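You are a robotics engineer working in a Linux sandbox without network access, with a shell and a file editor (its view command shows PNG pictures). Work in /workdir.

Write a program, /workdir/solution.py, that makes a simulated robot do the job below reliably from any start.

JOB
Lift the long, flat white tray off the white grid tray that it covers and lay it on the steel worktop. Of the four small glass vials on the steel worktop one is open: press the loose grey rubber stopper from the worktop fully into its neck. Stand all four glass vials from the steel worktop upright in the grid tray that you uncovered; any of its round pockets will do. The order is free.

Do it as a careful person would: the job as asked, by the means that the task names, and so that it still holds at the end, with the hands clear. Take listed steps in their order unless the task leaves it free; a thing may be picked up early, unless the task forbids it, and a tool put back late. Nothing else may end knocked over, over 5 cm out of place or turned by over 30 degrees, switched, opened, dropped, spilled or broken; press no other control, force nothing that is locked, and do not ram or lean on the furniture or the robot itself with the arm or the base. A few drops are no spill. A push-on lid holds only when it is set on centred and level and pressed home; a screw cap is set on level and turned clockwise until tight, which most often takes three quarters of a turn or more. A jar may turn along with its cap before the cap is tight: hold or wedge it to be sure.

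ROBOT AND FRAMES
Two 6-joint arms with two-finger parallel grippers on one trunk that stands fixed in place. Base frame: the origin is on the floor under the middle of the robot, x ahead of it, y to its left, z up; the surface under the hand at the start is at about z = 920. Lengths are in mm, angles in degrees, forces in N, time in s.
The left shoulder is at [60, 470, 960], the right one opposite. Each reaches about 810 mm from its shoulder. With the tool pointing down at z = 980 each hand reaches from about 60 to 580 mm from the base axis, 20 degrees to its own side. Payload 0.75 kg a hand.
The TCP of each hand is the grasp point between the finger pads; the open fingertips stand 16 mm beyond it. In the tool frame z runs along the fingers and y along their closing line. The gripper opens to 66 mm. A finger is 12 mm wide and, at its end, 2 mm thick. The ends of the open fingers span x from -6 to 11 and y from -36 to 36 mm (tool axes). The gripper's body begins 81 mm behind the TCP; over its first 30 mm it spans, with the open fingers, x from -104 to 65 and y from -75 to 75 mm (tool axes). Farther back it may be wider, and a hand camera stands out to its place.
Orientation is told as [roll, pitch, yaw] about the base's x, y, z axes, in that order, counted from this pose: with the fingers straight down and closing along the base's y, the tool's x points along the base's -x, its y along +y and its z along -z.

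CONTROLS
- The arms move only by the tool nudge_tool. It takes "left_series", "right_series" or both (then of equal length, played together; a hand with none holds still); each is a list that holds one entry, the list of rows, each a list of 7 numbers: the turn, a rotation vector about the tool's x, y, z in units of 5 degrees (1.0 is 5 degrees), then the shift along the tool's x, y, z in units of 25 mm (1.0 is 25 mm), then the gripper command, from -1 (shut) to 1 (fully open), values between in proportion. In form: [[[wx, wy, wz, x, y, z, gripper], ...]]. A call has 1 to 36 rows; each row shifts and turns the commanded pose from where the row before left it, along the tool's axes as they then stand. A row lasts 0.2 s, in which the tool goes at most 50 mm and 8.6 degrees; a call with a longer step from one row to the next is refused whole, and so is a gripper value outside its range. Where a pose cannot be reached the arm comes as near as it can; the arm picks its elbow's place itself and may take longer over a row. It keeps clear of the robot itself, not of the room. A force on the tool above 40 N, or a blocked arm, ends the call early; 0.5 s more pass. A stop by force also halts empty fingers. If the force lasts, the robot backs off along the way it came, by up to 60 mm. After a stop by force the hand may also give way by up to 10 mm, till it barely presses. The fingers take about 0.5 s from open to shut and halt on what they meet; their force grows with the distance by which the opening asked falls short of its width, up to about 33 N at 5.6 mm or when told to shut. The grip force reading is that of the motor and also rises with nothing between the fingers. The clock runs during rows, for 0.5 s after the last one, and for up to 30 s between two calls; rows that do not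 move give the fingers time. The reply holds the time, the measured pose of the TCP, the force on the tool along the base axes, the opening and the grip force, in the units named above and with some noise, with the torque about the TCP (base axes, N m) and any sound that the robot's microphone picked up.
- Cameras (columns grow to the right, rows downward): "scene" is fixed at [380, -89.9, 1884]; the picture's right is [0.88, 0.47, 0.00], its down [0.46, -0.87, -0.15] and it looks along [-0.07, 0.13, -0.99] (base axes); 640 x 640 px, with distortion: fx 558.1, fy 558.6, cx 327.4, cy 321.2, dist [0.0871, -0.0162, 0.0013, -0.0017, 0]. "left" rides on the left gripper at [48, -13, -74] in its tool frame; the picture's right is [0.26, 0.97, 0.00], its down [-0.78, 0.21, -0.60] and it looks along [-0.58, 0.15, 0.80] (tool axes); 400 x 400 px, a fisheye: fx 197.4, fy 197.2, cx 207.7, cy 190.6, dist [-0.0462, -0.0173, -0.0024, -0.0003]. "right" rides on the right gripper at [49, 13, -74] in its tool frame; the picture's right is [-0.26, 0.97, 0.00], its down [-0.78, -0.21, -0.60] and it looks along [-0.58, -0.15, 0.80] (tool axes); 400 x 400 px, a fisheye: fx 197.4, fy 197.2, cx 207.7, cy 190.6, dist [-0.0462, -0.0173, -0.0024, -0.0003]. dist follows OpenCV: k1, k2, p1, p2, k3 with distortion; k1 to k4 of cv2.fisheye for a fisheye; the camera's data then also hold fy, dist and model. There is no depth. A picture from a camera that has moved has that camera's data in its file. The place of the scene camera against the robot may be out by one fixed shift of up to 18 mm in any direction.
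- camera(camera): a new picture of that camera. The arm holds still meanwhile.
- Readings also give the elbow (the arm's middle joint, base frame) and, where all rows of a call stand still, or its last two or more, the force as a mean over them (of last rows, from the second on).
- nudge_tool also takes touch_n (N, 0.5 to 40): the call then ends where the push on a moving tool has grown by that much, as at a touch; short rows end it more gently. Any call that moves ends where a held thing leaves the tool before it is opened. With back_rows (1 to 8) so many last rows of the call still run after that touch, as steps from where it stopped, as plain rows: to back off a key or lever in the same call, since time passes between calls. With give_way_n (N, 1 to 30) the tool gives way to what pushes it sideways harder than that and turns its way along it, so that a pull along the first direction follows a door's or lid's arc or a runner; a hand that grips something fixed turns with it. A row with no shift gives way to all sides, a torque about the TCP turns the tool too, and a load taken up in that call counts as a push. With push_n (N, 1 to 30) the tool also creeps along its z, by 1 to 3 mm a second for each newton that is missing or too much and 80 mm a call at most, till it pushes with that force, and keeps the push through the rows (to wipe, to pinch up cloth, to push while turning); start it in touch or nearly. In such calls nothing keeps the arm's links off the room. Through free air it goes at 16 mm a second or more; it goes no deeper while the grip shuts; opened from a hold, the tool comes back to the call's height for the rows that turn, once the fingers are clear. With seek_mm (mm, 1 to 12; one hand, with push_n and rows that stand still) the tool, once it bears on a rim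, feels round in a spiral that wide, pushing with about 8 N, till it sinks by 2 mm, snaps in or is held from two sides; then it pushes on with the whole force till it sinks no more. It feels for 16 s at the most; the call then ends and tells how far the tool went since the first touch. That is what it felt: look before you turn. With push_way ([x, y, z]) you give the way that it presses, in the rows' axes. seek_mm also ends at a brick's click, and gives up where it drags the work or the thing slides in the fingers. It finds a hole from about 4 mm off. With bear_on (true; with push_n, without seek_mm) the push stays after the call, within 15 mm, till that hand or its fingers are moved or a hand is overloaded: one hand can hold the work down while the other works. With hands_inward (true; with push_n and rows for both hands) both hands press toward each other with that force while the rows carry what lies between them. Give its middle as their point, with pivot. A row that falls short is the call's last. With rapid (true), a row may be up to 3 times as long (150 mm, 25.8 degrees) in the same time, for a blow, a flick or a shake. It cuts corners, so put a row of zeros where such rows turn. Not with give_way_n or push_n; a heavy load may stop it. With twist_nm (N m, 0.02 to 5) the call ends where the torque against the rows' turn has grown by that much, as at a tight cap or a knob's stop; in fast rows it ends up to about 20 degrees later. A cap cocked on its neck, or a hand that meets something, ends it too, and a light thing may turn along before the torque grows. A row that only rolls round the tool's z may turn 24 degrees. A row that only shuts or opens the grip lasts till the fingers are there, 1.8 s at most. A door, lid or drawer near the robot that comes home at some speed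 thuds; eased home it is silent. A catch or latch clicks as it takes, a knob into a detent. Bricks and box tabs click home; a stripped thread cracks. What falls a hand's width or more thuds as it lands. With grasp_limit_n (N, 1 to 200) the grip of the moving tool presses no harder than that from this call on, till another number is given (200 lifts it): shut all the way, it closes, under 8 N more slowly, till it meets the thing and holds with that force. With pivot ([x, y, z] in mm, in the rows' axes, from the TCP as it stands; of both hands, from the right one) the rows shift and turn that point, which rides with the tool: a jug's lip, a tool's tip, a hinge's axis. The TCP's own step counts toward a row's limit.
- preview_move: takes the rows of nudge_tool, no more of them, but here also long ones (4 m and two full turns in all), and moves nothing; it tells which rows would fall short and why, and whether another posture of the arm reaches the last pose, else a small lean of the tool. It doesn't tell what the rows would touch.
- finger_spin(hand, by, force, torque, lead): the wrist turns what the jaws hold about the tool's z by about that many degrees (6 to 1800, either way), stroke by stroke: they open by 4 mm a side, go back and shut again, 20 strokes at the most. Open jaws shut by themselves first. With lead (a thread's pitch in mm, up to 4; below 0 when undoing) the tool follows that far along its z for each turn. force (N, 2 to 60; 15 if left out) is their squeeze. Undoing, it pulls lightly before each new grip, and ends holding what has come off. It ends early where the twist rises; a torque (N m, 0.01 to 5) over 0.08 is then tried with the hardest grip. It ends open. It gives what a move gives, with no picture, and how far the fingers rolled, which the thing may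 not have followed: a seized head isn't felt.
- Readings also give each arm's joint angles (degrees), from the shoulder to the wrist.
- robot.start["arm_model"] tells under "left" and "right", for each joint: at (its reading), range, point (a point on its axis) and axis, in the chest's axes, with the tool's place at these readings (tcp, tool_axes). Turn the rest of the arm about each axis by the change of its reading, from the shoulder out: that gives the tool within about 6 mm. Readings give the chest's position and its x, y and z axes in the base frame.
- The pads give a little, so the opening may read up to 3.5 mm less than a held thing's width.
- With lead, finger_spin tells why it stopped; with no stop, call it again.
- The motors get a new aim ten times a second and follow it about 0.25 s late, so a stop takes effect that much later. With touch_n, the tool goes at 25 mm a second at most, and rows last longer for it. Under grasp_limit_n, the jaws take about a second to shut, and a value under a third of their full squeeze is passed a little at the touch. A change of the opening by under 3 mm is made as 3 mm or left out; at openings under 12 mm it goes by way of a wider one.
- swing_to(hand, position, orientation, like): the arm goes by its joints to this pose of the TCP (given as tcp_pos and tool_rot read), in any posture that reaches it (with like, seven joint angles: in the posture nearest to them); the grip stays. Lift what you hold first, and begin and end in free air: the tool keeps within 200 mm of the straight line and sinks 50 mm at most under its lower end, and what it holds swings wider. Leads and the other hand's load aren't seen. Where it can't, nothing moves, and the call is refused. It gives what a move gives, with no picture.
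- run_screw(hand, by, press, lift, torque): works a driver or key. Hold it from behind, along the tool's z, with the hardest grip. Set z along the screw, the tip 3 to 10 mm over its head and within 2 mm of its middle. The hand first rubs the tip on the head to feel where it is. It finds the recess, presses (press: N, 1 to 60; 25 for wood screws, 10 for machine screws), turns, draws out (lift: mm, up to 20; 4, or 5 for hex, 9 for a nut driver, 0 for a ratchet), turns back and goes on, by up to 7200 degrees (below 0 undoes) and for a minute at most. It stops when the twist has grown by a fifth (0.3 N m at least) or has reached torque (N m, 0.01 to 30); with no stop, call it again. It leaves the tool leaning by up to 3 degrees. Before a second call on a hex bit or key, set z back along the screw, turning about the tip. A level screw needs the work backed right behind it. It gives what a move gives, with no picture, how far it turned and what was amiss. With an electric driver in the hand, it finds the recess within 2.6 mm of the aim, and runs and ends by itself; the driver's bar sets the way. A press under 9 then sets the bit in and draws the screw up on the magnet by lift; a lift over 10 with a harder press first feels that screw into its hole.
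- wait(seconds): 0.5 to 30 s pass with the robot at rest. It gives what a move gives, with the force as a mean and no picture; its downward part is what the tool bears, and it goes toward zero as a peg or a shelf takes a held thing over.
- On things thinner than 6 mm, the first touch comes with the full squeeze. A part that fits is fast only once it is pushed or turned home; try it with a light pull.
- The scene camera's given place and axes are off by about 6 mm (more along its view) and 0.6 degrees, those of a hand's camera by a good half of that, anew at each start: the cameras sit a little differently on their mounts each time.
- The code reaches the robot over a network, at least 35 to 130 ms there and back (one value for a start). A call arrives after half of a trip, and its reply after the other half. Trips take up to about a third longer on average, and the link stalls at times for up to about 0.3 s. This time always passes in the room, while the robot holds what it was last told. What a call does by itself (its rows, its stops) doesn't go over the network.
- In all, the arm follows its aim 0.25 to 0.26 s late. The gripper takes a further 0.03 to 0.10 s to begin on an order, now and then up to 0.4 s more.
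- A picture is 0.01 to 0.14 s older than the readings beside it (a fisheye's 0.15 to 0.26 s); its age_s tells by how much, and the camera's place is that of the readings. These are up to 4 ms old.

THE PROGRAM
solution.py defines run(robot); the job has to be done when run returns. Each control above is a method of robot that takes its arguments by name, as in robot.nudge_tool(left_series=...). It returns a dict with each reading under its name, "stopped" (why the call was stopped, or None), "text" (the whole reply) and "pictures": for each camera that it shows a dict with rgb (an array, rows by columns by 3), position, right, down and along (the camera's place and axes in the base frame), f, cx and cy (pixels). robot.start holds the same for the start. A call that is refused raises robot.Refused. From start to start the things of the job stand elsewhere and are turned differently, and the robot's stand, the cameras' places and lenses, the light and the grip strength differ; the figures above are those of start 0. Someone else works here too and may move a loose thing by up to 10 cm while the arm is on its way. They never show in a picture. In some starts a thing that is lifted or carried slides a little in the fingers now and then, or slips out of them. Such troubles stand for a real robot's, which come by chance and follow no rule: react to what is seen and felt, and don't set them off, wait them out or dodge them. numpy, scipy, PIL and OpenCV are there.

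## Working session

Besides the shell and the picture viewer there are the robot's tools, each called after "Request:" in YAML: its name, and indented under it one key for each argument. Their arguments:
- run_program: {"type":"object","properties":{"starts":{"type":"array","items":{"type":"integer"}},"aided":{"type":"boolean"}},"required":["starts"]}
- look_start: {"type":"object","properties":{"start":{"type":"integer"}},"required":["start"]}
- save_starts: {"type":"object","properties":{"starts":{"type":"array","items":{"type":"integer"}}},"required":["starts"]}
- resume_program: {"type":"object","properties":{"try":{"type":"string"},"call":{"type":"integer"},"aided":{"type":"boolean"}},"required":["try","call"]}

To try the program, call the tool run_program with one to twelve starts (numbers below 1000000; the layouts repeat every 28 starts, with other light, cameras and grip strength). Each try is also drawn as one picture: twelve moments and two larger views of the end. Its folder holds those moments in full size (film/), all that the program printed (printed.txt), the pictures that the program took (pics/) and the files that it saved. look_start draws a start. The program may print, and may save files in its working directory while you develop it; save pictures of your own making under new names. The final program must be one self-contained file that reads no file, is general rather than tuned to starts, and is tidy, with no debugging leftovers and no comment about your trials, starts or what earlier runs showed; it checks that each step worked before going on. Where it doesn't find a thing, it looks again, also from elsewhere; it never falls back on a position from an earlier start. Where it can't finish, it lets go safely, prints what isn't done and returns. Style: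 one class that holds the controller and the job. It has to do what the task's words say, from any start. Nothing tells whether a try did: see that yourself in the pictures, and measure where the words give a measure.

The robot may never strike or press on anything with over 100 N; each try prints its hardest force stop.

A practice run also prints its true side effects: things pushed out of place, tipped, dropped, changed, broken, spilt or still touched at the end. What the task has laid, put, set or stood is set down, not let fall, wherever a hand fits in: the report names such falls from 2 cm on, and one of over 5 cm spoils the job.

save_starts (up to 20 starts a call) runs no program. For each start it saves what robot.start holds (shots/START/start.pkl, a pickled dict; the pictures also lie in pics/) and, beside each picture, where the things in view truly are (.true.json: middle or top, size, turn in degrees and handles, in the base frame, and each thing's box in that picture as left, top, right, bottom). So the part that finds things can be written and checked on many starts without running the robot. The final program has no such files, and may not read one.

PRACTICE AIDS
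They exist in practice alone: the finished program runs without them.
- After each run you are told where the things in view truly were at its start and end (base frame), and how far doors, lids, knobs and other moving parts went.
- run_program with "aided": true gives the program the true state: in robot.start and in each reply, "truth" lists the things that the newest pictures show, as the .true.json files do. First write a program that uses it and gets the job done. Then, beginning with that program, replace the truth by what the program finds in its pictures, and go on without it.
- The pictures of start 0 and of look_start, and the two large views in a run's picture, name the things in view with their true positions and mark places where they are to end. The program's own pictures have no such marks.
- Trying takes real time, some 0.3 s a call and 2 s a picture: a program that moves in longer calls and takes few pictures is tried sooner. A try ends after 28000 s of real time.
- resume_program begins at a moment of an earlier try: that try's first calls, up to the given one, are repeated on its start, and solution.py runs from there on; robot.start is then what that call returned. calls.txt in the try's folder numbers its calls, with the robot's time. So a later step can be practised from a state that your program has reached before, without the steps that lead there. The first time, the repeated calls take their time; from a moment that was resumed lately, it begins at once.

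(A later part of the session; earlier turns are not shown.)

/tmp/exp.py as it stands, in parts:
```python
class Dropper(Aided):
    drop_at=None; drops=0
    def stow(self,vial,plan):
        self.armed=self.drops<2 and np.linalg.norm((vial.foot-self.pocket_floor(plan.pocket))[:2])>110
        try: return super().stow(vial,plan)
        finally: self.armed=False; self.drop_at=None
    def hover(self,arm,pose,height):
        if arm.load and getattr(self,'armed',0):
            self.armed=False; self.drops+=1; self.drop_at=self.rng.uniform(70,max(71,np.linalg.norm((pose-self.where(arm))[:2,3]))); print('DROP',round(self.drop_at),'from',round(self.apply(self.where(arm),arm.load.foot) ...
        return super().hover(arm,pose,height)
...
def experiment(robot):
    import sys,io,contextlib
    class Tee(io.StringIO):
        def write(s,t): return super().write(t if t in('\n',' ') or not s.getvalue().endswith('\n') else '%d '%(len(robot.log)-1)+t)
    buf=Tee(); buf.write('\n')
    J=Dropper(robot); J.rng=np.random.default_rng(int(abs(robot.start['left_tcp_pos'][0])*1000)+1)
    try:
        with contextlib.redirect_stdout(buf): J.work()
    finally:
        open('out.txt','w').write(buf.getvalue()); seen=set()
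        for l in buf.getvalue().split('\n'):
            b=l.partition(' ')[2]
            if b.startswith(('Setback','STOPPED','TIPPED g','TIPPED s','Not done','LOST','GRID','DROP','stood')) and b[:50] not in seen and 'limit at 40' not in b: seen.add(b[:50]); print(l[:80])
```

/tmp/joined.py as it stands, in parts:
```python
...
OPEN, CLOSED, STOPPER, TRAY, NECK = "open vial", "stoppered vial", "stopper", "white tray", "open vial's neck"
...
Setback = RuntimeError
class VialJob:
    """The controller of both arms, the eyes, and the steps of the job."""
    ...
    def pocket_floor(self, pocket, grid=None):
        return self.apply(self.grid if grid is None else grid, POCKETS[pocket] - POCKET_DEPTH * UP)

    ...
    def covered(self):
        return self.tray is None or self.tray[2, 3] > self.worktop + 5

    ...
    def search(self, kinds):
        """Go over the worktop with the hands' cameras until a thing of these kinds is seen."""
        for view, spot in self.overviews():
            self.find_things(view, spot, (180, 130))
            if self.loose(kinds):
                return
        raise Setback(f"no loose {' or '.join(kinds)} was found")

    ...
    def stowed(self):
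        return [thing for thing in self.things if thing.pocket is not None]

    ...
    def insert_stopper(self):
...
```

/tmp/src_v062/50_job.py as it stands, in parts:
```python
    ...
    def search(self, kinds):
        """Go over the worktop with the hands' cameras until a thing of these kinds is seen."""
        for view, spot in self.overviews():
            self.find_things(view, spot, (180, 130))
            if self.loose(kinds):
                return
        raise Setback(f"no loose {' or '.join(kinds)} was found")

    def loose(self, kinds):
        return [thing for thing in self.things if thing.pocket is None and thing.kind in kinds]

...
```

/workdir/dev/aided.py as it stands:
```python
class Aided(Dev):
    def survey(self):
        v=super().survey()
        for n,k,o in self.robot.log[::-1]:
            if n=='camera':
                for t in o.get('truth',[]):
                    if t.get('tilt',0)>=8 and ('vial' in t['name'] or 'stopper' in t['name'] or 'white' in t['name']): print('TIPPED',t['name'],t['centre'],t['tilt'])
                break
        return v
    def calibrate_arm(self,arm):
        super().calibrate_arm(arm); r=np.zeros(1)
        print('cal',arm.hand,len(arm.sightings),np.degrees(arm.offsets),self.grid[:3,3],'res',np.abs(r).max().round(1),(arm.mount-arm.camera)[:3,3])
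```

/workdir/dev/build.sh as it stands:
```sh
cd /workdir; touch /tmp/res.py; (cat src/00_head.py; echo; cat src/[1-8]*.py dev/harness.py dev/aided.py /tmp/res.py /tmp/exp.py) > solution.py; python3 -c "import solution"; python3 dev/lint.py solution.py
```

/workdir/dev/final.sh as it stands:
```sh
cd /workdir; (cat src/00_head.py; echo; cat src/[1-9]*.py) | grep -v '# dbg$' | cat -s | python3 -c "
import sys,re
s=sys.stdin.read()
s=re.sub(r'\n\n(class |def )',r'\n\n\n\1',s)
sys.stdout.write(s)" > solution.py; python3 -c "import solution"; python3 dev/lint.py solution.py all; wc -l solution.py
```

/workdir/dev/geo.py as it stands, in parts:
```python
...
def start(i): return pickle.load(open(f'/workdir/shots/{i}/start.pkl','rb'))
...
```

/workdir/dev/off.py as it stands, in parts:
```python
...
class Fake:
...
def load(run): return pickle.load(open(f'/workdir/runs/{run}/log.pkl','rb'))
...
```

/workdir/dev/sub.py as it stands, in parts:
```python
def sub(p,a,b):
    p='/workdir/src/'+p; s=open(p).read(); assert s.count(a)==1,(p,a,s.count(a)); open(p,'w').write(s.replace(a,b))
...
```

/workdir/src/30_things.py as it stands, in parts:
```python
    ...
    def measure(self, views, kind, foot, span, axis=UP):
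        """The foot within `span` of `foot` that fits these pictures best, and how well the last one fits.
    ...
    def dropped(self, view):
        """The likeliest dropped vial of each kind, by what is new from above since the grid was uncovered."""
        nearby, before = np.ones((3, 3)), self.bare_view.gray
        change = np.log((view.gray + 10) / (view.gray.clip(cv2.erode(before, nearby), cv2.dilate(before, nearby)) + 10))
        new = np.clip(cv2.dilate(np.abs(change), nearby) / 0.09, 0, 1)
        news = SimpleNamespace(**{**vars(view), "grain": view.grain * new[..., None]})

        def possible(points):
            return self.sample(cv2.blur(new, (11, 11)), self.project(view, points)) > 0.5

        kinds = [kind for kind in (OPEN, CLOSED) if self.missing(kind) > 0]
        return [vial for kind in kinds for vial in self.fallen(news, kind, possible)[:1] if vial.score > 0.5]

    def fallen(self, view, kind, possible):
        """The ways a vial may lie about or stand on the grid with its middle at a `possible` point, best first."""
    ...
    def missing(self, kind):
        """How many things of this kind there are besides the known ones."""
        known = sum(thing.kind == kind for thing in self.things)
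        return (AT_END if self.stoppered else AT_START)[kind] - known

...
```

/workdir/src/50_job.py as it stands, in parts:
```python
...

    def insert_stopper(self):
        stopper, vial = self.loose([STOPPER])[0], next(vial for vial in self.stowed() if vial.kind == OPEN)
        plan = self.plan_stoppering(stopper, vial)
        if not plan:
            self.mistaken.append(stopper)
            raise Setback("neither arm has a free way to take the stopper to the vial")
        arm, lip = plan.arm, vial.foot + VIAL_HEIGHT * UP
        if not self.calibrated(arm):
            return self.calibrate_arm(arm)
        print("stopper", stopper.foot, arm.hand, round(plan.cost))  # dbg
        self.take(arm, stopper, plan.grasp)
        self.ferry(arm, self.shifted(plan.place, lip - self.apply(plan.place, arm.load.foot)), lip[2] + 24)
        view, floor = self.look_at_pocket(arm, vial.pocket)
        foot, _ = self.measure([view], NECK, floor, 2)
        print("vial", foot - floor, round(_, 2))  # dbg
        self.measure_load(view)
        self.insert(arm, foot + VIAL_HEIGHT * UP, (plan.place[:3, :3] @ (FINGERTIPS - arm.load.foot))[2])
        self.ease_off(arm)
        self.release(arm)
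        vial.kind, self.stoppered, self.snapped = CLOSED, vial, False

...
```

```bash
cd /workdir; cat > /tmp/e.py <<'E'
exec(open('/workdir/dev/sub.py').read())
sub('30_things.py','''        kinds = [kind for kind in (OPEN, CLOSED) if self.missing(kind) > 0]
        return [vial for kind in kinds for vial in self.fallen(news, kind, possible)[:1] if vial.score > 0.5]
''','''        kinds = [kind for kind in (OPEN, CLOSED) if self.missing(kind) > 0]
        return [vial for kind in kinds for vial in self.fallen(news, kind, possible)[:1]]
''')
sub('50_job.py','''            if self.loose(kinds):
                return
        raise Setback(f"no loose''','''            if self.loose(kinds):
                return
        self.mistaken.clear()
        raise Setback(f"no loose''')
sub('50_job.py','''        """Go over the worktop with the hands' cameras until a thing of these kinds is seen."""''',
'''        """Go over the worktop with the hands' cameras for a thing of these kinds, or else give up all doubts."""''')
E
python3 /tmp/e.py; cat > /tmp/t11.py <<'E'
exec(open('/workdir/dev/off.py').read())
V=pickle.load(open('/tmp/lyviews.pkl','rb')); J=VialJob(Fake(start(0)))
for kind in (OPEN,CLOSED):
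  for by in ('scene','inspect','remeasure'):
    r=[]
    for k,v,f,ax,b in V:
        if k!=kind or b!=by: continue
        f2,sc=J.measure([v],k,f,4,ax); mid=f+24*ax; ax2=ax*[-1,-1,1]
        _,flip=J.measure([v],k,mid-24*ax2,6,ax2)
        r.append((sc,(f2-f)@ax,sc-flip))
    r=np.array(r); print(kind,by,'score',np.percentile(r[:,0],[0,10,50]),'shift',np.percentile(r[:,1],[0,10,50,90,100]),'over flip',np.percentile(r[:,2],[0,10,50]))
E
python3 /tmp/t11.py
```

```text
open vial scene score [ 0.52  0.57  0.71] shift [-1.79 -1.37 -0.02  0.64  2.25] over flip [ 0.01  0.09  0.19]
open vial inspect score [ 0.57  0.66  0.75] shift [-1.62 -1.16 -0.15  0.14  1.29] over flip [ 0.18  0.21  0.29]
open vial remeasure score [ 0.4   0.56  0.74] shift [-3.53 -1.26 -0.08  0.34  1.54] over flip [-0.49  0.18  0.29]
stoppered vial scene score [ 0.57  0.63  0.78] shift [-1.88 -0.94 -0.15  0.42  1.1 ] over flip [ 0.07  0.12  0.2 ]
stoppered vial inspect score [ 0.64  0.69  0.8 ] shift [-0.83 -0.63  0.28  0.65  0.67] over flip [ 0.21  0.24  0.32]
stoppered vial remeasure score [ 0.51  0.56  0.67] shift [-2.13 -1.35 -0.19  0.01  0.03] over flip [ 0.06  0.11  0.26]
```

```bash
cd /workdir; cp /tmp/exp_rec2.py /tmp/exp.py; : > /tmp/res.py; sh dev/build.sh
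```

```text
(no output)
```

Request:
run_program:
  starts: [1078,518,546,524,516,520]
  aided: true

```text
start 1078: the program ran to its end; ended at 1079 s after 580 calls; force stops 0; side effects: none; picture: runs/063_start1078/film.png
truly, at the start (base frame, mm): flat white tray middle [530.0, 50.0, 957.0], turned -90.0 degrees; steel worktop top [527.0, 197.0, 920.0], turned -90.0 degrees; glass vial middle [567.0, -298.0, 944.0], turned 68.0 degrees; side grid tray middle [530.0, 50.0, 934.0], turned -90.0 degrees; stoppered vial middle [630.0, 250.0, 944.0], turned -90.0 degrees; stoppered vial middle [620.0, -150.0, 944.0], turned -90.0 degrees; stoppered vial middle [460.0, -250.0, 944.0], turned -90.0 degrees; rubber stopper middle [460.0, -250.0, 966.0], turned -90.0 degrees; rubber stopper middle [430.0, -150.0, 925.0], turned -90.0 degrees; rubber stopper middle [620.0, -150.0, 966.0], turned -90.0 degrees; doser plunger middle [625.0, 750.0, 1138.0], slid to -0.0 (shut 0.0, open 20.0); digital scale middle [480.0, 970.0, 929.0], turned -90.0 degrees
truly, at the end (base frame, mm): flat white tray middle [459.0, 368.0, 929.0], turned -90.0 degrees; steel worktop top [527.0, 197.0, 920.0], turned -90.0 degrees; glass vial middle [457.0, -30.0, 956.0], turned -6.0 degrees; side grid tray middle [530.0, 50.0, 934.0], turned -90.0 degrees; stoppered vial middle [530.0, 132.0, 956.0], turned -104.0 degrees; stoppered vial middle [530.0, -32.0, 956.0], turned -73.0 degrees; stoppered vial middle [457.0, 34.0, 956.0], turned -54.0 degrees; rubber stopper middle [457.0, -30.0, 978.0], turned -85.0 degrees; rubber stopper middle [457.0, 34.0, 978.0], turned -54.0 degrees; rubber stopper middle [530.0, 132.0, 978.0], turned -104.0 degrees
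truly, parts that move: doser plunger slides from 0 (shut) to 20 (open) mm: -0 at the start, -0 to -0 on the way, -0 at the end; lane stop peg slides from 0 (shut) to 25 (open) mm: 0 at the start, 0 to 0 on the way, 0 at the end; infeed switch turns from 0 (shut) to 60 (open) degrees: 0 at the start, 0 to 0 on the way, 0 at the end; main switch turns from 0 (shut) to 60 (open) degrees: 60 at the start, 60 to 60 on the way, 60 at the end
123 DROP 87 from 40
124 Setback: the open vial is not in the fingers
131 TIPPED glass vial [533.0, -93.0, 931.0] 95
177 TIPPED glass vial [511.0, -128.0, 931.0] 95
231 DROP 85 from 42
239 TIPPED glass vial [509.0, -82.0, 931.0] 95
275 TIPPED glass vial [509.0, -129.0, 931.0] 94

start 518: the program ran to its end; ended at 1024 s after 558 calls; force stops 1, the hardest at 40 N; side effects: none; picture: runs/063_start518/film.png
truly, at the start (base frame, mm): flat white tray middle [530.0, 50.0, 957.0], turned -90.0 degrees; steel worktop top [526.0, 197.0, 920.0], turned -90.0 degrees; glass vial middle [567.0, -298.0, 944.0], turned 68.0 degrees; side grid tray middle [530.0, 50.0, 934.0], turned -90.0 degrees; stoppered vial middle [630.0, 250.0, 944.0], turned -90.0 degrees; stoppered vial middle [620.0, -150.0, 944.0], turned -90.0 degrees; stoppered vial middle [460.0, -250.0, 944.0], turned -90.0 degrees; rubber stopper middle [460.0, -250.0, 966.0], turned -90.0 degrees; rubber stopper middle [430.0, -150.0, 925.0], turned -90.0 degrees; rubber stopper middle [620.0, -150.0, 966.0], turned -90.0 degrees; doser plunger middle [625.0, 750.0, 1138.0], slid to -0.0 (shut 0.0, open 20.0); digital scale middle [480.0, 970.0, 929.0], turned -90.0 degrees
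truly, at the end (base frame, mm): flat white tray middle [459.0, 370.0, 929.0], turned -91.0 degrees; steel worktop top [526.0, 197.0, 920.0], turned -90.0 degrees; glass vial middle [457.0, -31.0, 956.0], turned -19.0 degrees; side grid tray middle [529.0, 50.0, 934.0], turned -90.0 degrees; stoppered vial middle [529.0, 132.0, 956.0], turned -104.0 degrees; stoppered vial middle [529.0, -32.0, 956.0], turned -74.0 degrees; stoppered vial middle [457.0, 34.0, 956.0], turned -55.0 degrees; rubber stopper middle [457.0, -31.0, 978.0], turned -86.0 degrees; rubber stopper middle [457.0, 34.0, 978.0], turned -55.0 degrees; rubber stopper middle [529.0, 132.0, 978.0], turned -104.0 degrees
truly, parts that move: doser plunger slides from 0 (shut) to 20 (open) mm: -0 at the start, -0 to -0 on the way, -0 at the end; lane stop peg slides from 0 (shut) to 25 (open) mm: 0 at the start, 0 to 0 on the way, 0 at the end; infeed switch turns from 0 (shut) to 60 (open) degrees: 0 at the start, 0 to 0 on the way, 0 at the end; main switch turns from 0 (shut) to 60 (open) degrees: 60 at the start, 60 to 60 on the way, 60 at the end
118 DROP 187 from 41
119 Setback: the open vial is not in the fingers
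126 TIPPED glass vial [567.0, -228.0, 931.0] 95
164 TIPPED glass vial [549.0, -248.0, 931.0] 95
223 DROP 116 from 42
231 TIPPED glass vial [576.0, -159.0, 931.0] 94
269 TIPPED glass vial [508.0, -167.0, 931.0] 94

start 546: the program ran to its end; ended at 1034 s after 570 calls; force stops 0; side effects: none; picture: runs/063_start546/film.png
truly, at the start (base frame, mm): flat white tray middle [530.0, 50.0, 957.0], turned -90.0 degrees; steel worktop top [527.0, 197.0, 920.0], turned -90.0 degrees; glass vial middle [567.0, -298.0, 944.0], turned 68.0 degrees; side grid tray middle [530.0, 50.0, 934.0], turned -90.0 degrees; stoppered vial middle [630.0, 250.0, 944.0], turned -90.0 degrees; stoppered vial middle [620.0, -150.0, 944.0], turned -90.0 degrees; stoppered vial middle [460.0, -250.0, 944.0], turned -90.0 degrees; rubber stopper middle [430.0, -150.0, 925.0], turned -90.0 degrees; rubber stopper middle [460.0, -250.0, 966.0], turned -90.0 degrees; doser plunger middle [625.0, 750.0, 1138.0], slid to -0.0 (shut 0.0, open 20.0); rubber stopper middle [620.0, -150.0, 966.0], turned -90.0 degrees; digital scale middle [480.0, 970.0, 929.0], turned -90.0 degrees
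truly, at the end (base frame, mm): flat white tray middle [461.0, 370.0, 929.0], turned -91.0 degrees; steel worktop top [527.0, 197.0, 920.0], turned -90.0 degrees; glass vial middle [458.0, -30.0, 956.0], turned -2.0 degrees; side grid tray middle [530.0, 50.0, 934.0], turned -90.0 degrees; stoppered vial middle [531.0, 130.0, 956.0], turned -104.0 degrees; stoppered vial middle [530.0, -31.0, 956.0], turned -70.0 degrees; stoppered vial middle [459.0, 35.0, 956.0], turned -56.0 degrees; rubber stopper middle [458.0, -30.0, 978.0], turned -84.0 degrees; rubber stopper middle [459.0, 35.0, 978.0], turned -56.0 degrees; rubber stopper middle [531.0, 130.0, 978.0], turned -104.0 degrees
truly, parts that move: doser plunger slides from 0 (shut) to 20 (open) mm: -0 at the start, -0 to -0 on the way, -0 at the end; lane stop peg slides from 0 (shut) to 25 (open) mm: 0 at the start, 0 to 0 on the way, 0 at the end; infeed switch turns from 0 (shut) to 60 (open) degrees: 0 at the start, 0 to 0 on the way, 0 at the end; main switch turns from 0 (shut) to 60 (open) degrees: 60 at the start, 60 to 60 on the way, 60 at the end
118 DROP 187 from 40
119 Setback: the open vial is not in the fingers
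126 TIPPED glass vial [564.0, -223.0, 931.0] 94
159 TIPPED glass vial [551.0, -250.0, 931.0] 95
222 DROP 119 from 43
230 TIPPED glass vial [532.0, -116.0, 931.0] 94
268 TIPPED glass vial [508.0, -129.0, 931.0] 94

start 524: the program ran to its end; ended at 1003 s after 566 calls; force stops 0; side effects: none; picture: runs/063_start524/film.png
truly, at the start (base frame, mm): flat white tray middle [430.0, 50.0, 957.0], turned -90.0 degrees; steel worktop top [426.0, 197.0, 920.0], turned -90.0 degrees; glass vial middle [313.0, -214.0, 944.0], turned -47.0 degrees; side grid tray middle [430.0, 50.0, 934.0], turned -90.0 degrees; stoppered vial middle [530.0, 250.0, 944.0], turned -90.0 degrees; stoppered vial middle [520.0, -150.0, 944.0], turned -90.0 degrees; stoppered vial middle [360.0, -250.0, 944.0], turned -90.0 degrees; rubber stopper middle [330.0, -150.0, 925.0], turned -90.0 degrees; rubber stopper middle [360.0, -250.0, 966.0], turned -90.0 degrees; rubber stopper middle [520.0, -150.0, 966.0], turned -90.0 degrees; rubber stopper middle [530.0, 250.0, 966.0], turned -90.0 degrees
truly, at the end (base frame, mm): flat white tray middle [359.0, 391.0, 929.0], turned -90.0 degrees; steel worktop top [426.0, 197.0, 920.0], turned -90.0 degrees; glass vial middle [357.0, -30.0, 956.0], turned -56.0 degrees; side grid tray middle [430.0, 50.0, 934.0], turned -90.0 degrees; stoppered vial middle [429.0, 131.0, 956.0], turned -108.0 degrees; stoppered vial middle [429.0, -31.0, 956.0], turned -75.0 degrees; stoppered vial middle [502.0, -32.0, 956.0], turned -74.0 degrees; rubber stopper middle [357.0, -30.0, 978.0], turned -82.0 degrees; rubber stopper middle [429.0, 131.0, 978.0], turned -108.0 degrees; rubber stopper middle [429.0, -31.0, 978.0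], turned -75.0 degrees; rubber stopper middle [502.0, -32.0, 978.0], turned -74.0 degrees
truly, parts that move: lane stop peg slides from 0 (shut) to 25 (open) mm: 0 at the start, 0 to 0 on the way, 0 at the end; infeed switch turns from 0 (shut) to 60 (open) degrees: 0 at the start, 0 to 0 on the way, 0 at the end; main switch turns from 0 (shut) to 60 (open) degrees: 60 at the start, 60 to 60 on the way, 60 at the end
119 DROP 80 from 41
120 Setback: the open vial is not in the fingers
127 TIPPED glass vial [365.0, -94.0, 931.0] 95
163 TIPPED glass vial [526.0, -249.0, 931.0] 95
224 DROP 234 from 41
232 TIPPED glass vial [558.0, -228.0, 931.0] 95
275 TIPPED glass vial [524.0, -251.0, 931.0] 95

start 516: the program ran to its end; ended at 989 s after 535 calls; force stops 0; side effects: none; picture: runs/063_start516/film.png
truly, at the start (base frame, mm): flat white tray middle [430.0, 50.0, 957.0], turned -90.0 degrees; steel worktop top [426.0, 197.0, 920.0], turned -90.0 degrees; glass vial middle [444.0, -212.0, 944.0], turned 69.0 degrees; side grid tray middle [430.0, 50.0, 934.0], turned -90.0 degrees; stoppered vial middle [530.0, 250.0, 944.0], turned -90.0 degrees; stoppered vial middle [520.0, -150.0, 944.0], turned -90.0 degrees; stoppered vial middle [360.0, -250.0, 944.0], turned -90.0 degrees; rubber stopper middle [360.0, -250.0, 966.0], turned -90.0 degrees; rubber stopper middle [330.0, -150.0, 925.0], turned -90.0 degrees; rubber stopper middle [520.0, -150.0, 966.0], turned -90.0 degrees; rubber stopper middle [530.0, 250.0, 966.0], turned -90.0 degrees
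truly, at the end (base frame, mm): flat white tray middle [364.0, 370.0, 929.0], turned -90.0 degrees; steel worktop top [426.0, 197.0, 920.0], turned -90.0 degrees; glass vial middle [358.0, -31.0, 956.0], turned 25.0 degrees; side grid tray middle [430.0, 50.0, 934.0], turned -90.0 degrees; stoppered vial middle [429.0, 132.0, 956.0], turned -110.0 degrees; stoppered vial middle [430.0, -32.0, 956.0], turned -28.0 degrees; stoppered vial middle [503.0, -31.0, 956.0], turned -81.0 degrees; rubber stopper middle [358.0, -31.0, 978.0], turned -84.0 degrees; rubber stopper middle [429.0, 132.0, 978.0], turned -110.0 degrees; rubber stopper middle [430.0, -32.0, 978.0], turned -28.0 degrees
truly, parts that move: lane stop peg slides from 0 (shut) to 25 (open) mm: 0 at the start, 0 to 0 on the way, 0 at the end
119 DROP 120 from 41
120 Setback: the open vial is not in the fingers
126 TIPPED glass vial [437.0, -115.0, 931.0] 94
163 TIPPED glass vial [409.0, -129.0, 931.0] 94
262 DROP 97 from 42
263 Setback: the stoppered vial is not in the fingers
270 TIPPED stoppered vial [504.0, -104.0, 931.0] 93
307 TIPPED stoppered vial [528.0, -148.0, 931.0] 94

start 520: the program ran to its end; ended at 1017 s after 585 calls; force stops 1, the hardest at 40 N; side effects: none; picture: runs/063_start520/film.png
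truly, at the start (base frame, mm): flat white tray middle [430.0, 50.0, 957.0], turned -90.0 degrees; steel worktop top [426.0, 197.0, 920.0], turned -90.0 degrees; glass vial middle [437.0, -150.0, 944.0], turned 46.0 degrees; side grid tray middle [430.0, 50.0, 934.0], turned -90.0 degrees; stoppered vial middle [530.0, 250.0, 944.0], turned -90.0 degrees; stoppered vial middle [520.0, -150.0, 944.0], turned -90.0 degrees; stoppered vial middle [360.0, -250.0, 944.0], turned -90.0 degrees; rubber stopper middle [360.0, -250.0, 966.0], turned -90.0 degrees; rubber stopper middle [330.0, -150.0, 925.0], turned -90.0 degrees; rubber stopper middle [520.0, -150.0, 966.0], turned -90.0 degrees; rubber stopper middle [530.0, 250.0, 966.0], turned -90.0 degrees
truly, at the end (base frame, mm): flat white tray middle [361.0, 430.0, 929.0], turned -90.0 degrees; steel worktop top [426.0, 197.0, 920.0], turned -90.0 degrees; glass vial middle [430.0, -30.0, 956.0], turned 28.0 degrees; side grid tray middle [429.0, 50.0, 934.0], turned -90.0 degrees; stoppered vial middle [467.0, 131.0, 956.0], turned -106.0 degrees; stoppered vial middle [356.0, -31.0, 956.0], turned -68.0 degrees; stoppered vial middle [503.0, -31.0, 956.0], turned -81.0 degrees; rubber stopper middle [356.0, -31.0, 978.0], turned -68.0 degrees; rubber stopper middle [467.0, 131.0, 978.0], turned -106.0 degrees; rubber stopper middle [430.0, -30.0, 978.0], turned -85.0 degrees; rubber stopper middle [503.0, -31.0, 978.0], turned -81.0 degrees
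truly, parts that move: lane stop peg slides from 0 (shut) to 25 (open) mm: 0 at the start, 0 to 0 on the way, 0 at the end; infeed switch turns from 0 (shut) to 60 (open) degrees: 0 at the start, 0 to 0 on the way, 0 at the end; main switch turns from 0 (shut) to 60 (open) degrees: 60 at the start, 60 to 60 on the way, 60 at the end
117 DROP 133 from 38
118 Setback: the open vial is not in the fingers
125 TIPPED glass vial [458.0, -127.0, 931.0] 95
166 TIPPED glass vial [528.0, -310.0, 931.0] 95
224 DROP 167 from 42
232 TIPPED glass vial [483.0, -160.0, 931.0] 95
245 Setback: the open vial is not where it was
343 TIPPED glass vial [527.0, -310.0, 931.0] 95
```

```bash
cd /workdir; cp -r src /tmp/src_v063; python3 - <<'E'
s=open('/tmp/exp_rec2.py').read()
a=s.index('    def stow('); b=s.index('    def hover(')
s=s[:a]+'''    def insert_stopper(self):
        self.armed=self.drops<1
        try: return super().insert_stopper()
        finally: self.armed=False; self.drop_at=None
    def survey(self):
        v=super().survey()
        if self.drops:
            T=next(o['truth'] for n,k,o in self.robot.log[::-1] if n=='camera')
            print('stood',[(t['centre'],t.get('tilt')) for t in T if t['name']=='rubber stopper' and t['centre'][2]<960])
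        return v
    def step(self,view):
        if not self.covered() and any(v.kind==OPEN for v in self.stowed()) and self.loose([STOPPER]): return self.insert_stopper()
        if self.stoppered and self.snapped or self.setbacks>3: self.setbacks=99; raise Setback('end')
        if self.drops and not self.stoppered: return self.search([STOPPER])
        return super().step(view)
'''+s[b:]
s=s.replace("self.rng.uniform(70,max(71,","self.rng.uniform(45,max(46,")
open('/tmp/exp_st.py','w').write(s)
E
cp /tmp/exp_st.py /tmp/exp.py; sh dev/build.sh
```

```text
(no output)
```

Request:
run_program:
  starts: [560,563,565,568,570]
  aided: true

```text
start 560: the program ran to its end; ended at 917 s after 430 calls; force stops 0; side effects: none; picture: runs/064_start560/film.png
truly, at the start (base frame, mm): flat white tray middle [430.0, 50.0, 957.0], turned -90.0 degrees; steel worktop top [427.0, 197.0, 920.0], turned -90.0 degrees; glass vial middle [328.0, -199.0, 944.0], turned 172.0 degrees; side grid tray middle [430.0, 50.0, 934.0], turned -90.0 degrees; stoppered vial middle [530.0, 250.0, 944.0], turned -90.0 degrees; stoppered vial middle [520.0, -150.0, 944.0], turned -90.0 degrees; stoppered vial middle [360.0, -250.0, 944.0], turned -90.0 degrees; rubber stopper middle [330.0, -150.0, 925.0], turned -90.0 degrees; rubber stopper middle [360.0, -250.0, 966.0], turned -90.0 degrees; rubber stopper middle [520.0, -150.0, 966.0], turned -90.0 degrees; rubber stopper middle [530.0, 250.0, 966.0], turned -90.0 degrees
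truly, at the end (base frame, mm): flat white tray middle [359.0, 370.0, 929.0], turned -91.0 degrees; steel worktop top [427.0, 197.0, 920.0], turned -90.0 degrees; glass vial middle [356.0, -32.0, 956.0], turned 153.0 degrees; side grid tray middle [430.0, 50.0, 934.0], turned -90.0 degrees; stoppered vial middle [530.0, 250.0, 944.0], turned -90.0 degrees; stoppered vial middle [520.0, -150.0, 944.0], turned -90.0 degrees; stoppered vial middle [360.0, -250.0, 944.0], turned -90.0 degrees; rubber stopper middle [360.0, -250.0, 966.0], turned -90.0 degrees; rubber stopper middle [460.0, -73.0, 926.0], turned -170.0 degrees; rubber stopper middle [530.0, 250.0, 966.0], turned -90.0 degrees; rubber stopper middle [520.0, -150.0, 966.0], turned -90.0 degrees
truly, parts that move: lane stop peg slides from 0 (shut) to 25 (open) mm: 0 at the start, 0 to 0 on the way, 0 at the end
161 DROP 91 from 86
162 Setback: the stopper is not in the fingers
167 stood [([460.0, -73.0, 926.0], 53)]
170 Setback: the stopper is not where it was
430 Not done: only 1 of the four vials stand in the grid
430 Not done: the stopper is not pressed home

start 563: the program ran to its end; ended at 633 s after 366 calls; force stops 0; side effects: none; picture: runs/064_start563/film.png
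truly, at the start (base frame, mm): flat white tray middle [430.0, 50.0, 957.0], turned -90.0 degrees; steel worktop top [426.0, 197.0, 920.0], turned -90.0 degrees; glass vial middle [440.0, -212.0, 944.0], turned 170.0 degrees; side grid tray middle [430.0, 50.0, 934.0], turned -90.0 degrees; stoppered vial middle [530.0, 250.0, 944.0], turned -90.0 degrees; stoppered vial middle [520.0, -150.0, 944.0], turned -90.0 degrees; stoppered vial middle [360.0, -250.0, 944.0], turned -90.0 degrees; rubber stopper middle [360.0, -250.0, 966.0], turned -90.0 degrees; rubber stopper middle [330.0, -150.0, 925.0], turned -90.0 degrees; rubber stopper middle [520.0, -150.0, 966.0], turned -90.0 degrees; rubber stopper middle [530.0, 250.0, 966.0], turned -90.0 degrees
truly, at the end (base frame, mm): flat white tray middle [362.0, 372.0, 929.0], turned -90.0 degrees; steel worktop top [426.0, 197.0, 920.0], turned -90.0 degrees; glass vial middle [357.0, -32.0, 956.0], turned -168.0 degrees; side grid tray middle [430.0, 50.0, 934.0], turned -90.0 degrees; stoppered vial middle [530.0, 250.0, 944.0], turned -90.0 degrees; stoppered vial middle [520.0, -150.0, 944.0], turned -90.0 degrees; stoppered vial middle [360.0, -250.0, 944.0], turned -90.0 degrees; rubber stopper middle [360.0, -250.0, 966.0], turned -90.0 degrees; rubber stopper middle [336.0, -92.0, 925.0], turned -87.0 degrees; rubber stopper middle [530.0, 250.0, 966.0], turned -90.0 degrees; rubber stopper middle [520.0, -150.0, 966.0], turned -90.0 degrees
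truly, parts that move: lane stop peg slides from 0 (shut) to 25 (open) mm: 0 at the start, 0 to 0 on the way, 0 at the end; infeed switch turns from 0 (shut) to 60 (open) degrees: 0 at the start, 0 to 0 on the way, 0 at the end; main switch turns from 0 (shut) to 60 (open) degrees: 60 at the start, 60 to 60 on the way, 60 at the end
169 DROP 71 from 83
170 Setback: the stopper is not in the fingers
175 stood [([337.0, -94.0, 925.0], 180)]
220 stood []
261 stood [([336.0, -92.0, 925.0], 180)]
366 Not done: only 1 of the four vials stand in the grid
366 Not done: the stopper is not pressed home

start 565: the program ran to its end; ended at 388 s after 214 calls; force stops 1, the hardest at 40 N; side effects: none; picture: runs/064_start565/film.png
truly, at the start (base frame, mm): flat white tray middle [430.0, 50.0, 957.0], turned -90.0 degrees; steel worktop top [427.0, 197.0, 920.0], turned -90.0 degrees; glass vial middle [317.0, -113.0, 944.0], turned 100.0 degrees; side grid tray middle [430.0, 50.0, 934.0], turned -90.0 degrees; stoppered vial middle [530.0, 250.0, 944.0], turned -90.0 degrees; stoppered vial middle [520.0, -150.0, 944.0], turned -90.0 degrees; stoppered vial middle [360.0, -250.0, 944.0], turned -90.0 degrees; rubber stopper middle [360.0, -250.0, 966.0], turned -90.0 degrees; rubber stopper middle [330.0, -150.0, 925.0], turned -90.0 degrees; rubber stopper middle [520.0, -150.0, 966.0], turned -90.0 degrees; rubber stopper middle [530.0, 250.0, 966.0], turned -90.0 degrees
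truly, at the end (base frame, mm): flat white tray middle [356.0, 367.0, 929.0], turned -90.0 degrees; steel worktop top [427.0, 197.0, 920.0], turned -90.0 degrees; glass vial middle [357.0, -32.0, 956.0], turned 102.0 degrees; side grid tray middle [430.0, 50.0, 934.0], turned -90.0 degrees; stoppered vial middle [530.0, 250.0, 944.0], turned -90.0 degrees; stoppered vial middle [520.0, -150.0, 944.0], turned -90.0 degrees; stoppered vial middle [360.0, -250.0, 944.0], turned -90.0 degrees; rubber stopper middle [360.0, -250.0, 966.0], turned -90.0 degrees; rubber stopper middle [373.0, -70.0, 926.0], turned 90.0 degrees; rubber stopper middle [520.0, -150.0, 966.0], turned -90.0 degrees; rubber stopper middle [530.0, 250.0, 966.0], turned -90.0 degrees
truly, parts that move: lane stop peg slides from 0 (shut) to 25 (open) mm: 0 at the start, 0 to 0 on the way, 0 at the end; infeed switch turns from 0 (shut) to 60 (open) degrees: 0 at the start, 0 to 0 on the way, 0 at the end; main switch turns from 0 (shut) to 60 (open) degrees: 60 at the start, 60 to 60 on the way, 60 at the end; fill button slides from 0 (shut) to 4 (open) mm: -0 at the start, -0 to -0 on the way, -0 at the end; outfeed switch turns from 0 (shut) to 60 (open) degrees: 0 at the start, 0 to 0 on the way, 0 at the end; reset button slides from 0 (shut) to 4 (open) mm: -0 at the start, -0 to -0 on the way, -0 at the end; turntable switch turns from 0 (shut) to 60 (open) degrees: 0 at the start, 0 to 0 on the way, 0 at the end; emergency stop button slides from 0 (shut) to 8 (open) mm: 0 at the start, 0 to 0 on the way, 0 at the end
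47 Setback: the fingers did not get round the white tray's wall
188 DROP 67 from 87
189 Setback: the stopper is not in the fingers
194 stood [([373.0, -70.0, 926.0], 53)]
197 Setback: the stopper is not where it was
208 Setback: the arm was stopped on its way
213 Setback: end
214 Not done: only 1 of the four vials stand in the grid
214 Not done: the stopper is not pressed home

start 568: the program ran to its end; ended at 377 s after 218 calls; force stops 0; side effects: none; picture: runs/064_start568/film.png
truly, at the start (base frame, mm): flat white tray middle [430.0, 150.0, 957.0], turned -90.0 degrees; steel worktop top [426.0, 297.0, 920.0], turned -90.0 degrees; glass vial middle [449.0, -41.0, 944.0], turned 58.0 degrees; side grid tray middle [430.0, 150.0, 934.0], turned -90.0 degrees; stoppered vial middle [530.0, 350.0, 944.0], turned -90.0 degrees; stoppered vial middle [520.0, -50.0, 944.0], turned -90.0 degrees; stoppered vial middle [360.0, -150.0, 944.0], turned -90.0 degrees; rubber stopper middle [360.0, -150.0, 966.0], turned -90.0 degrees; rubber stopper middle [330.0, -50.0, 925.0], turned -90.0 degrees; rubber stopper middle [520.0, -50.0, 966.0], turned -90.0 degrees; rubber stopper middle [530.0, 350.0, 966.0], turned -90.0 degrees
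truly, at the end (base frame, mm): flat white tray middle [361.0, 470.0, 929.0], turned -90.0 degrees; steel worktop top [426.0, 297.0, 920.0], turned -90.0 degrees; glass vial middle [359.0, 70.0, 956.0], turned 83.0 degrees; side grid tray middle [431.0, 151.0, 934.0], turned -90.0 degrees; stoppered vial middle [530.0, 350.0, 944.0], turned -90.0 degrees; stoppered vial middle [520.0, -50.0, 944.0], turned -90.0 degrees; stoppered vial middle [360.0, -150.0, 944.0], turned -90.0 degrees; rubber stopper middle [360.0, -150.0, 966.0], turned -90.0 degrees; rubber stopper middle [354.0, -86.0, 926.0], turned -92.0 degrees; steel dish middle [330.0, -510.0, 929.0], turned -90.0 degrees
truly, parts that move: lane stop peg slides from 0 (shut) to 25 (open) mm: 0 at the start, 0 to 0 on the way, 0 at the end; infeed switch turns from 0 (shut) to 60 (open) degrees: 0 at the start, 0 to 0 on the way, 0 at the end
101 Setback: the open vial is not where it was
175 DROP 106 from 87
176 Setback: the stopper is not in the fingers
181 stood [([354.0, -86.0, 926.0], 53)]
187 Setback: the stopper is not where it was
217 Setback: end
218 Not done: only 1 of the four vials stand in the grid
218 Not done: the stopper is not pressed home

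start 570: the program ran to its end; ended at 612 s after 366 calls; force stops 0; side effects: none; picture: runs/064_start570/film.png
truly, at the start (base frame, mm): flat white tray middle [430.0, -50.0, 957.0], turned -90.0 degrees; steel worktop top [426.0, 97.0, 920.0], turned -90.0 degrees; glass vial middle [438.0, -255.0, 944.0], turned -97.0 degrees; side grid tray middle [430.0, -50.0, 934.0], turned -90.0 degrees; stoppered vial middle [530.0, 150.0, 944.0], turned -90.0 degrees; stoppered vial middle [520.0, -250.0, 944.0], turned -90.0 degrees; stoppered vial middle [360.0, -350.0, 944.0], turned -90.0 degrees; rubber stopper middle [360.0, -350.0, 966.0], turned -90.0 degrees; rubber stopper middle [330.0, -250.0, 925.0], turned -90.0 degrees; doser plunger middle [525.0, 650.0, 1138.0], slid to -0.0 (shut 0.0, open 20.0); rubber stopper middle [520.0, -250.0, 966.0], turned -90.0 degrees; rubber stopper middle [530.0, 150.0, 966.0], turned -90.0 degrees; digital scale tare button middle [294.0, 815.0, 939.0], slid to -0.0 (shut 0.0, open 2.0); digital scale middle [380.0, 870.0, 929.0], turned -90.0 degrees
truly, at the end (base frame, mm): flat white tray middle [360.0, 270.0, 929.0], turned -90.0 degrees; steel worktop top [426.0, 97.0, 920.0], turned -90.0 degrees; glass vial middle [429.0, -132.0, 956.0], turned -84.0 degrees; side grid tray middle [430.0, -50.0, 934.0], turned -90.0 degrees; stoppered vial middle [530.0, 150.0, 944.0], turned -90.0 degrees; stoppered vial middle [520.0, -250.0, 944.0], turned -90.0 degrees; stoppered vial middle [360.0, -350.0, 944.0], turned -90.0 degrees; rubber stopper middle [360.0, -350.0, 966.0], turned -90.0 degrees; rubber stopper middle [432.0, -128.0, 985.0], turned -32.0 degrees; rubber stopper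 middle [520.0, -250.0, 966.0], turned -90.0 degrees; rubber stopper middle [530.0, 150.0, 966.0], turned -90.0 degrees
truly, parts that move: doser plunger slides from 0 (shut) to 20 (open) mm: -0 at the start, -0 to -0 on the way, -0 at the end; digital scale tare button slides from 0 (shut) to 2 (open) mm: -0 at the start, -0 to -0 on the way, -0 at the end; lane stop peg slides from 0 (shut) to 25 (open) mm: 0 at the start, 0 to 0 on the way, 0 at the end
167 DROP 136 from 87
168 Setback: the stopper is not in the fingers
173 stood [([393.0, -189.0, 925.0], 180)]
365 stood []
365 Setback: end
366 Not done: only 1 of the four vials stand in the grid
366 Not done: the stopper is not pressed home
```

```bash
cd /workdir; sh dev/final.sh; ls -d runs/*/ | wc -l; python3 - <<'E'
import glob,re
n=0
for f in sorted(glob.glob('/workdir/runs/0*/out.txt')):
    L=open(f).read().split('\n'); n+=1
    last=''; forced=-99
    for l in L:
        p=l.split()
        if len(p)<2 or not p[0].isdigit(): continue
        if p[1] in('stow','stopper','right','tray'): last=' '.join(p[1:3])
        if p[1]=='DROP': forced=int(p[0])
        if ('left the tool' in l or 'not in the fingers' in l) and int(p[0])-forced>3: print(f[14:-8],last,'|',l[:70])
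print(n)
E
grep -l -E 'not in the fingers|stopped on its way' runs/*/printed.txt | grep -E '05[5-7]'
```

```text
1509 solution.py
183
027_start7 tray check | 52 STOPPED 52 stopped in row 19 (left hand): the held thing left the t
027_start8 tray check | 53 STOPPED 53 stopped in row 17 (left hand): the held thing left the t
027_start8 tray check | 81 Setback: the white tray is not in the fingers
027_start8 tray check | 101 Setback: the white tray is not in the fingers
027_start8 tray check | 121 Setback: the white tray is not in the fingers
027_start8 tray check | 142 Setback: the white tray is not in the fingers
027_start8 tray check | 163 Setback: the white tray is not in the fingers
027_start8 tray check | 184 Setback: the white tray is not in the fingers
030_start11 stopper [297. | 338 Setback: the stopper is not in the fingers
030_start11 stopper [296.8 | 361 Setback: the stopper is not in the fingers
030_start11 stopper [296. | 381 Setback: the stopper is not in the fingers
030_start8 stow stoppered | 248 STOPPED 248 stopped in row 11 (left hand): the held thing left the
030_start8 stow stoppered | 249 Setback: the stoppered vial is not in the fingers
047_start510 stow stoppered | 271 STOPPED 271 stopped in row 15 (right hand): the held thing left th
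051_start12 stow stoppered | 314 Setback: the stoppered vial is not in the fingers
051_start16 stow stoppered | 251 Setback: the stoppered vial is not in the fingers
051_start7 tray 20 | 53 STOPPED 53 stopped in row 20 (left hand): the held thing left the t
052_start1 stow open | 168 Setback: the open vial is not in the fingers
052_start1 stow open | 215 Setback: the open vial is not in the fingers
052_start7 stow stoppered | 294 Setback: the stoppered vial is not in the fingers
054_start14 tray 20 | 59 STOPPED 59 stopped in row 19 (left hand): the held thing left the t
062_start527 tray 20 | 51 STOPPED 51 stopped in row 26 (left hand): the held thing left the t
062_start527 stow open | 213 Setback: the open vial is not in the fingers
064_start563 stopper [338. | 192 Setback: the stopper is not in the fingers
064_start563 stopper [338. | 214 Setback: the stopper is not in the fingers
064_start563 stopper [335.8 | 233 Setback: the stopper is not in the fingers
064_start563 stopper [336.4 | 255 Setback: the stopper is not in the fingers
064_start563 stopper [336.4 | 278 Setback: the stopper is not in the fingers
064_start563 stopper [336.4 | 298 Setback: the stopper is not in the fingers
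064_start563 stopper [336.4 | 318 Setback: the stopper is not in the fingers
064_start563 stopper [336.4 | 339 Setback: the stopper is not in the fingers
064_start563 stopper [336.4 | 360 Setback: the stopper is not in the fingers
064_start570 stopper [ | 190 Setback: the stopper is not in the fingers
064_start570 stopper [ | 210 Setback: the stopper is not in the fingers
064_start570 stopper [ | 231 Setback: the stopper is not in the fingers
064_start570 stopper [ | 252 Setback: the stopper is not in the fingers
064_start570 stopper [ | 273 Setback: the stopper is not in the fingers
064_start570 stopper [ | 293 Setback: the stopper is not in the fingers
064_start570 stopper [ | 314 Setback: the stopper is not in the fingers
108
runs/057_start1078/printed.txt
```

```bash
cd /workdir; python3 - <<'E'
s=open('/tmp/exp_rec2.py').read()
import re
s=s.replace("self.drops<2 and np.linalg.norm((vial.foot-self.pocket_floor(plan.pocket))[:2])>110","len(self.stowed())==self.drops<3")
s=re.sub(r"self.drop_at=self.rng.uniform\(70.*; print","self.drop_at=self.rng.uniform(3,85); print",s)
s=s.replace("'TIPPED g','TIPPED s',","'TIPPED g','TIPPED st',").replace("and 'limit at 40' not in b","and 'limit at 40' not in b and 'in the fingers' not in b and 'Not done' not in b and 'no loose' not in b")
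open('/tmp/exp_rec3.py','w').write(s)
E
cp /tmp/exp_rec3.py /tmp/exp.py; sh dev/build.sh
```

```text
(no output)
```

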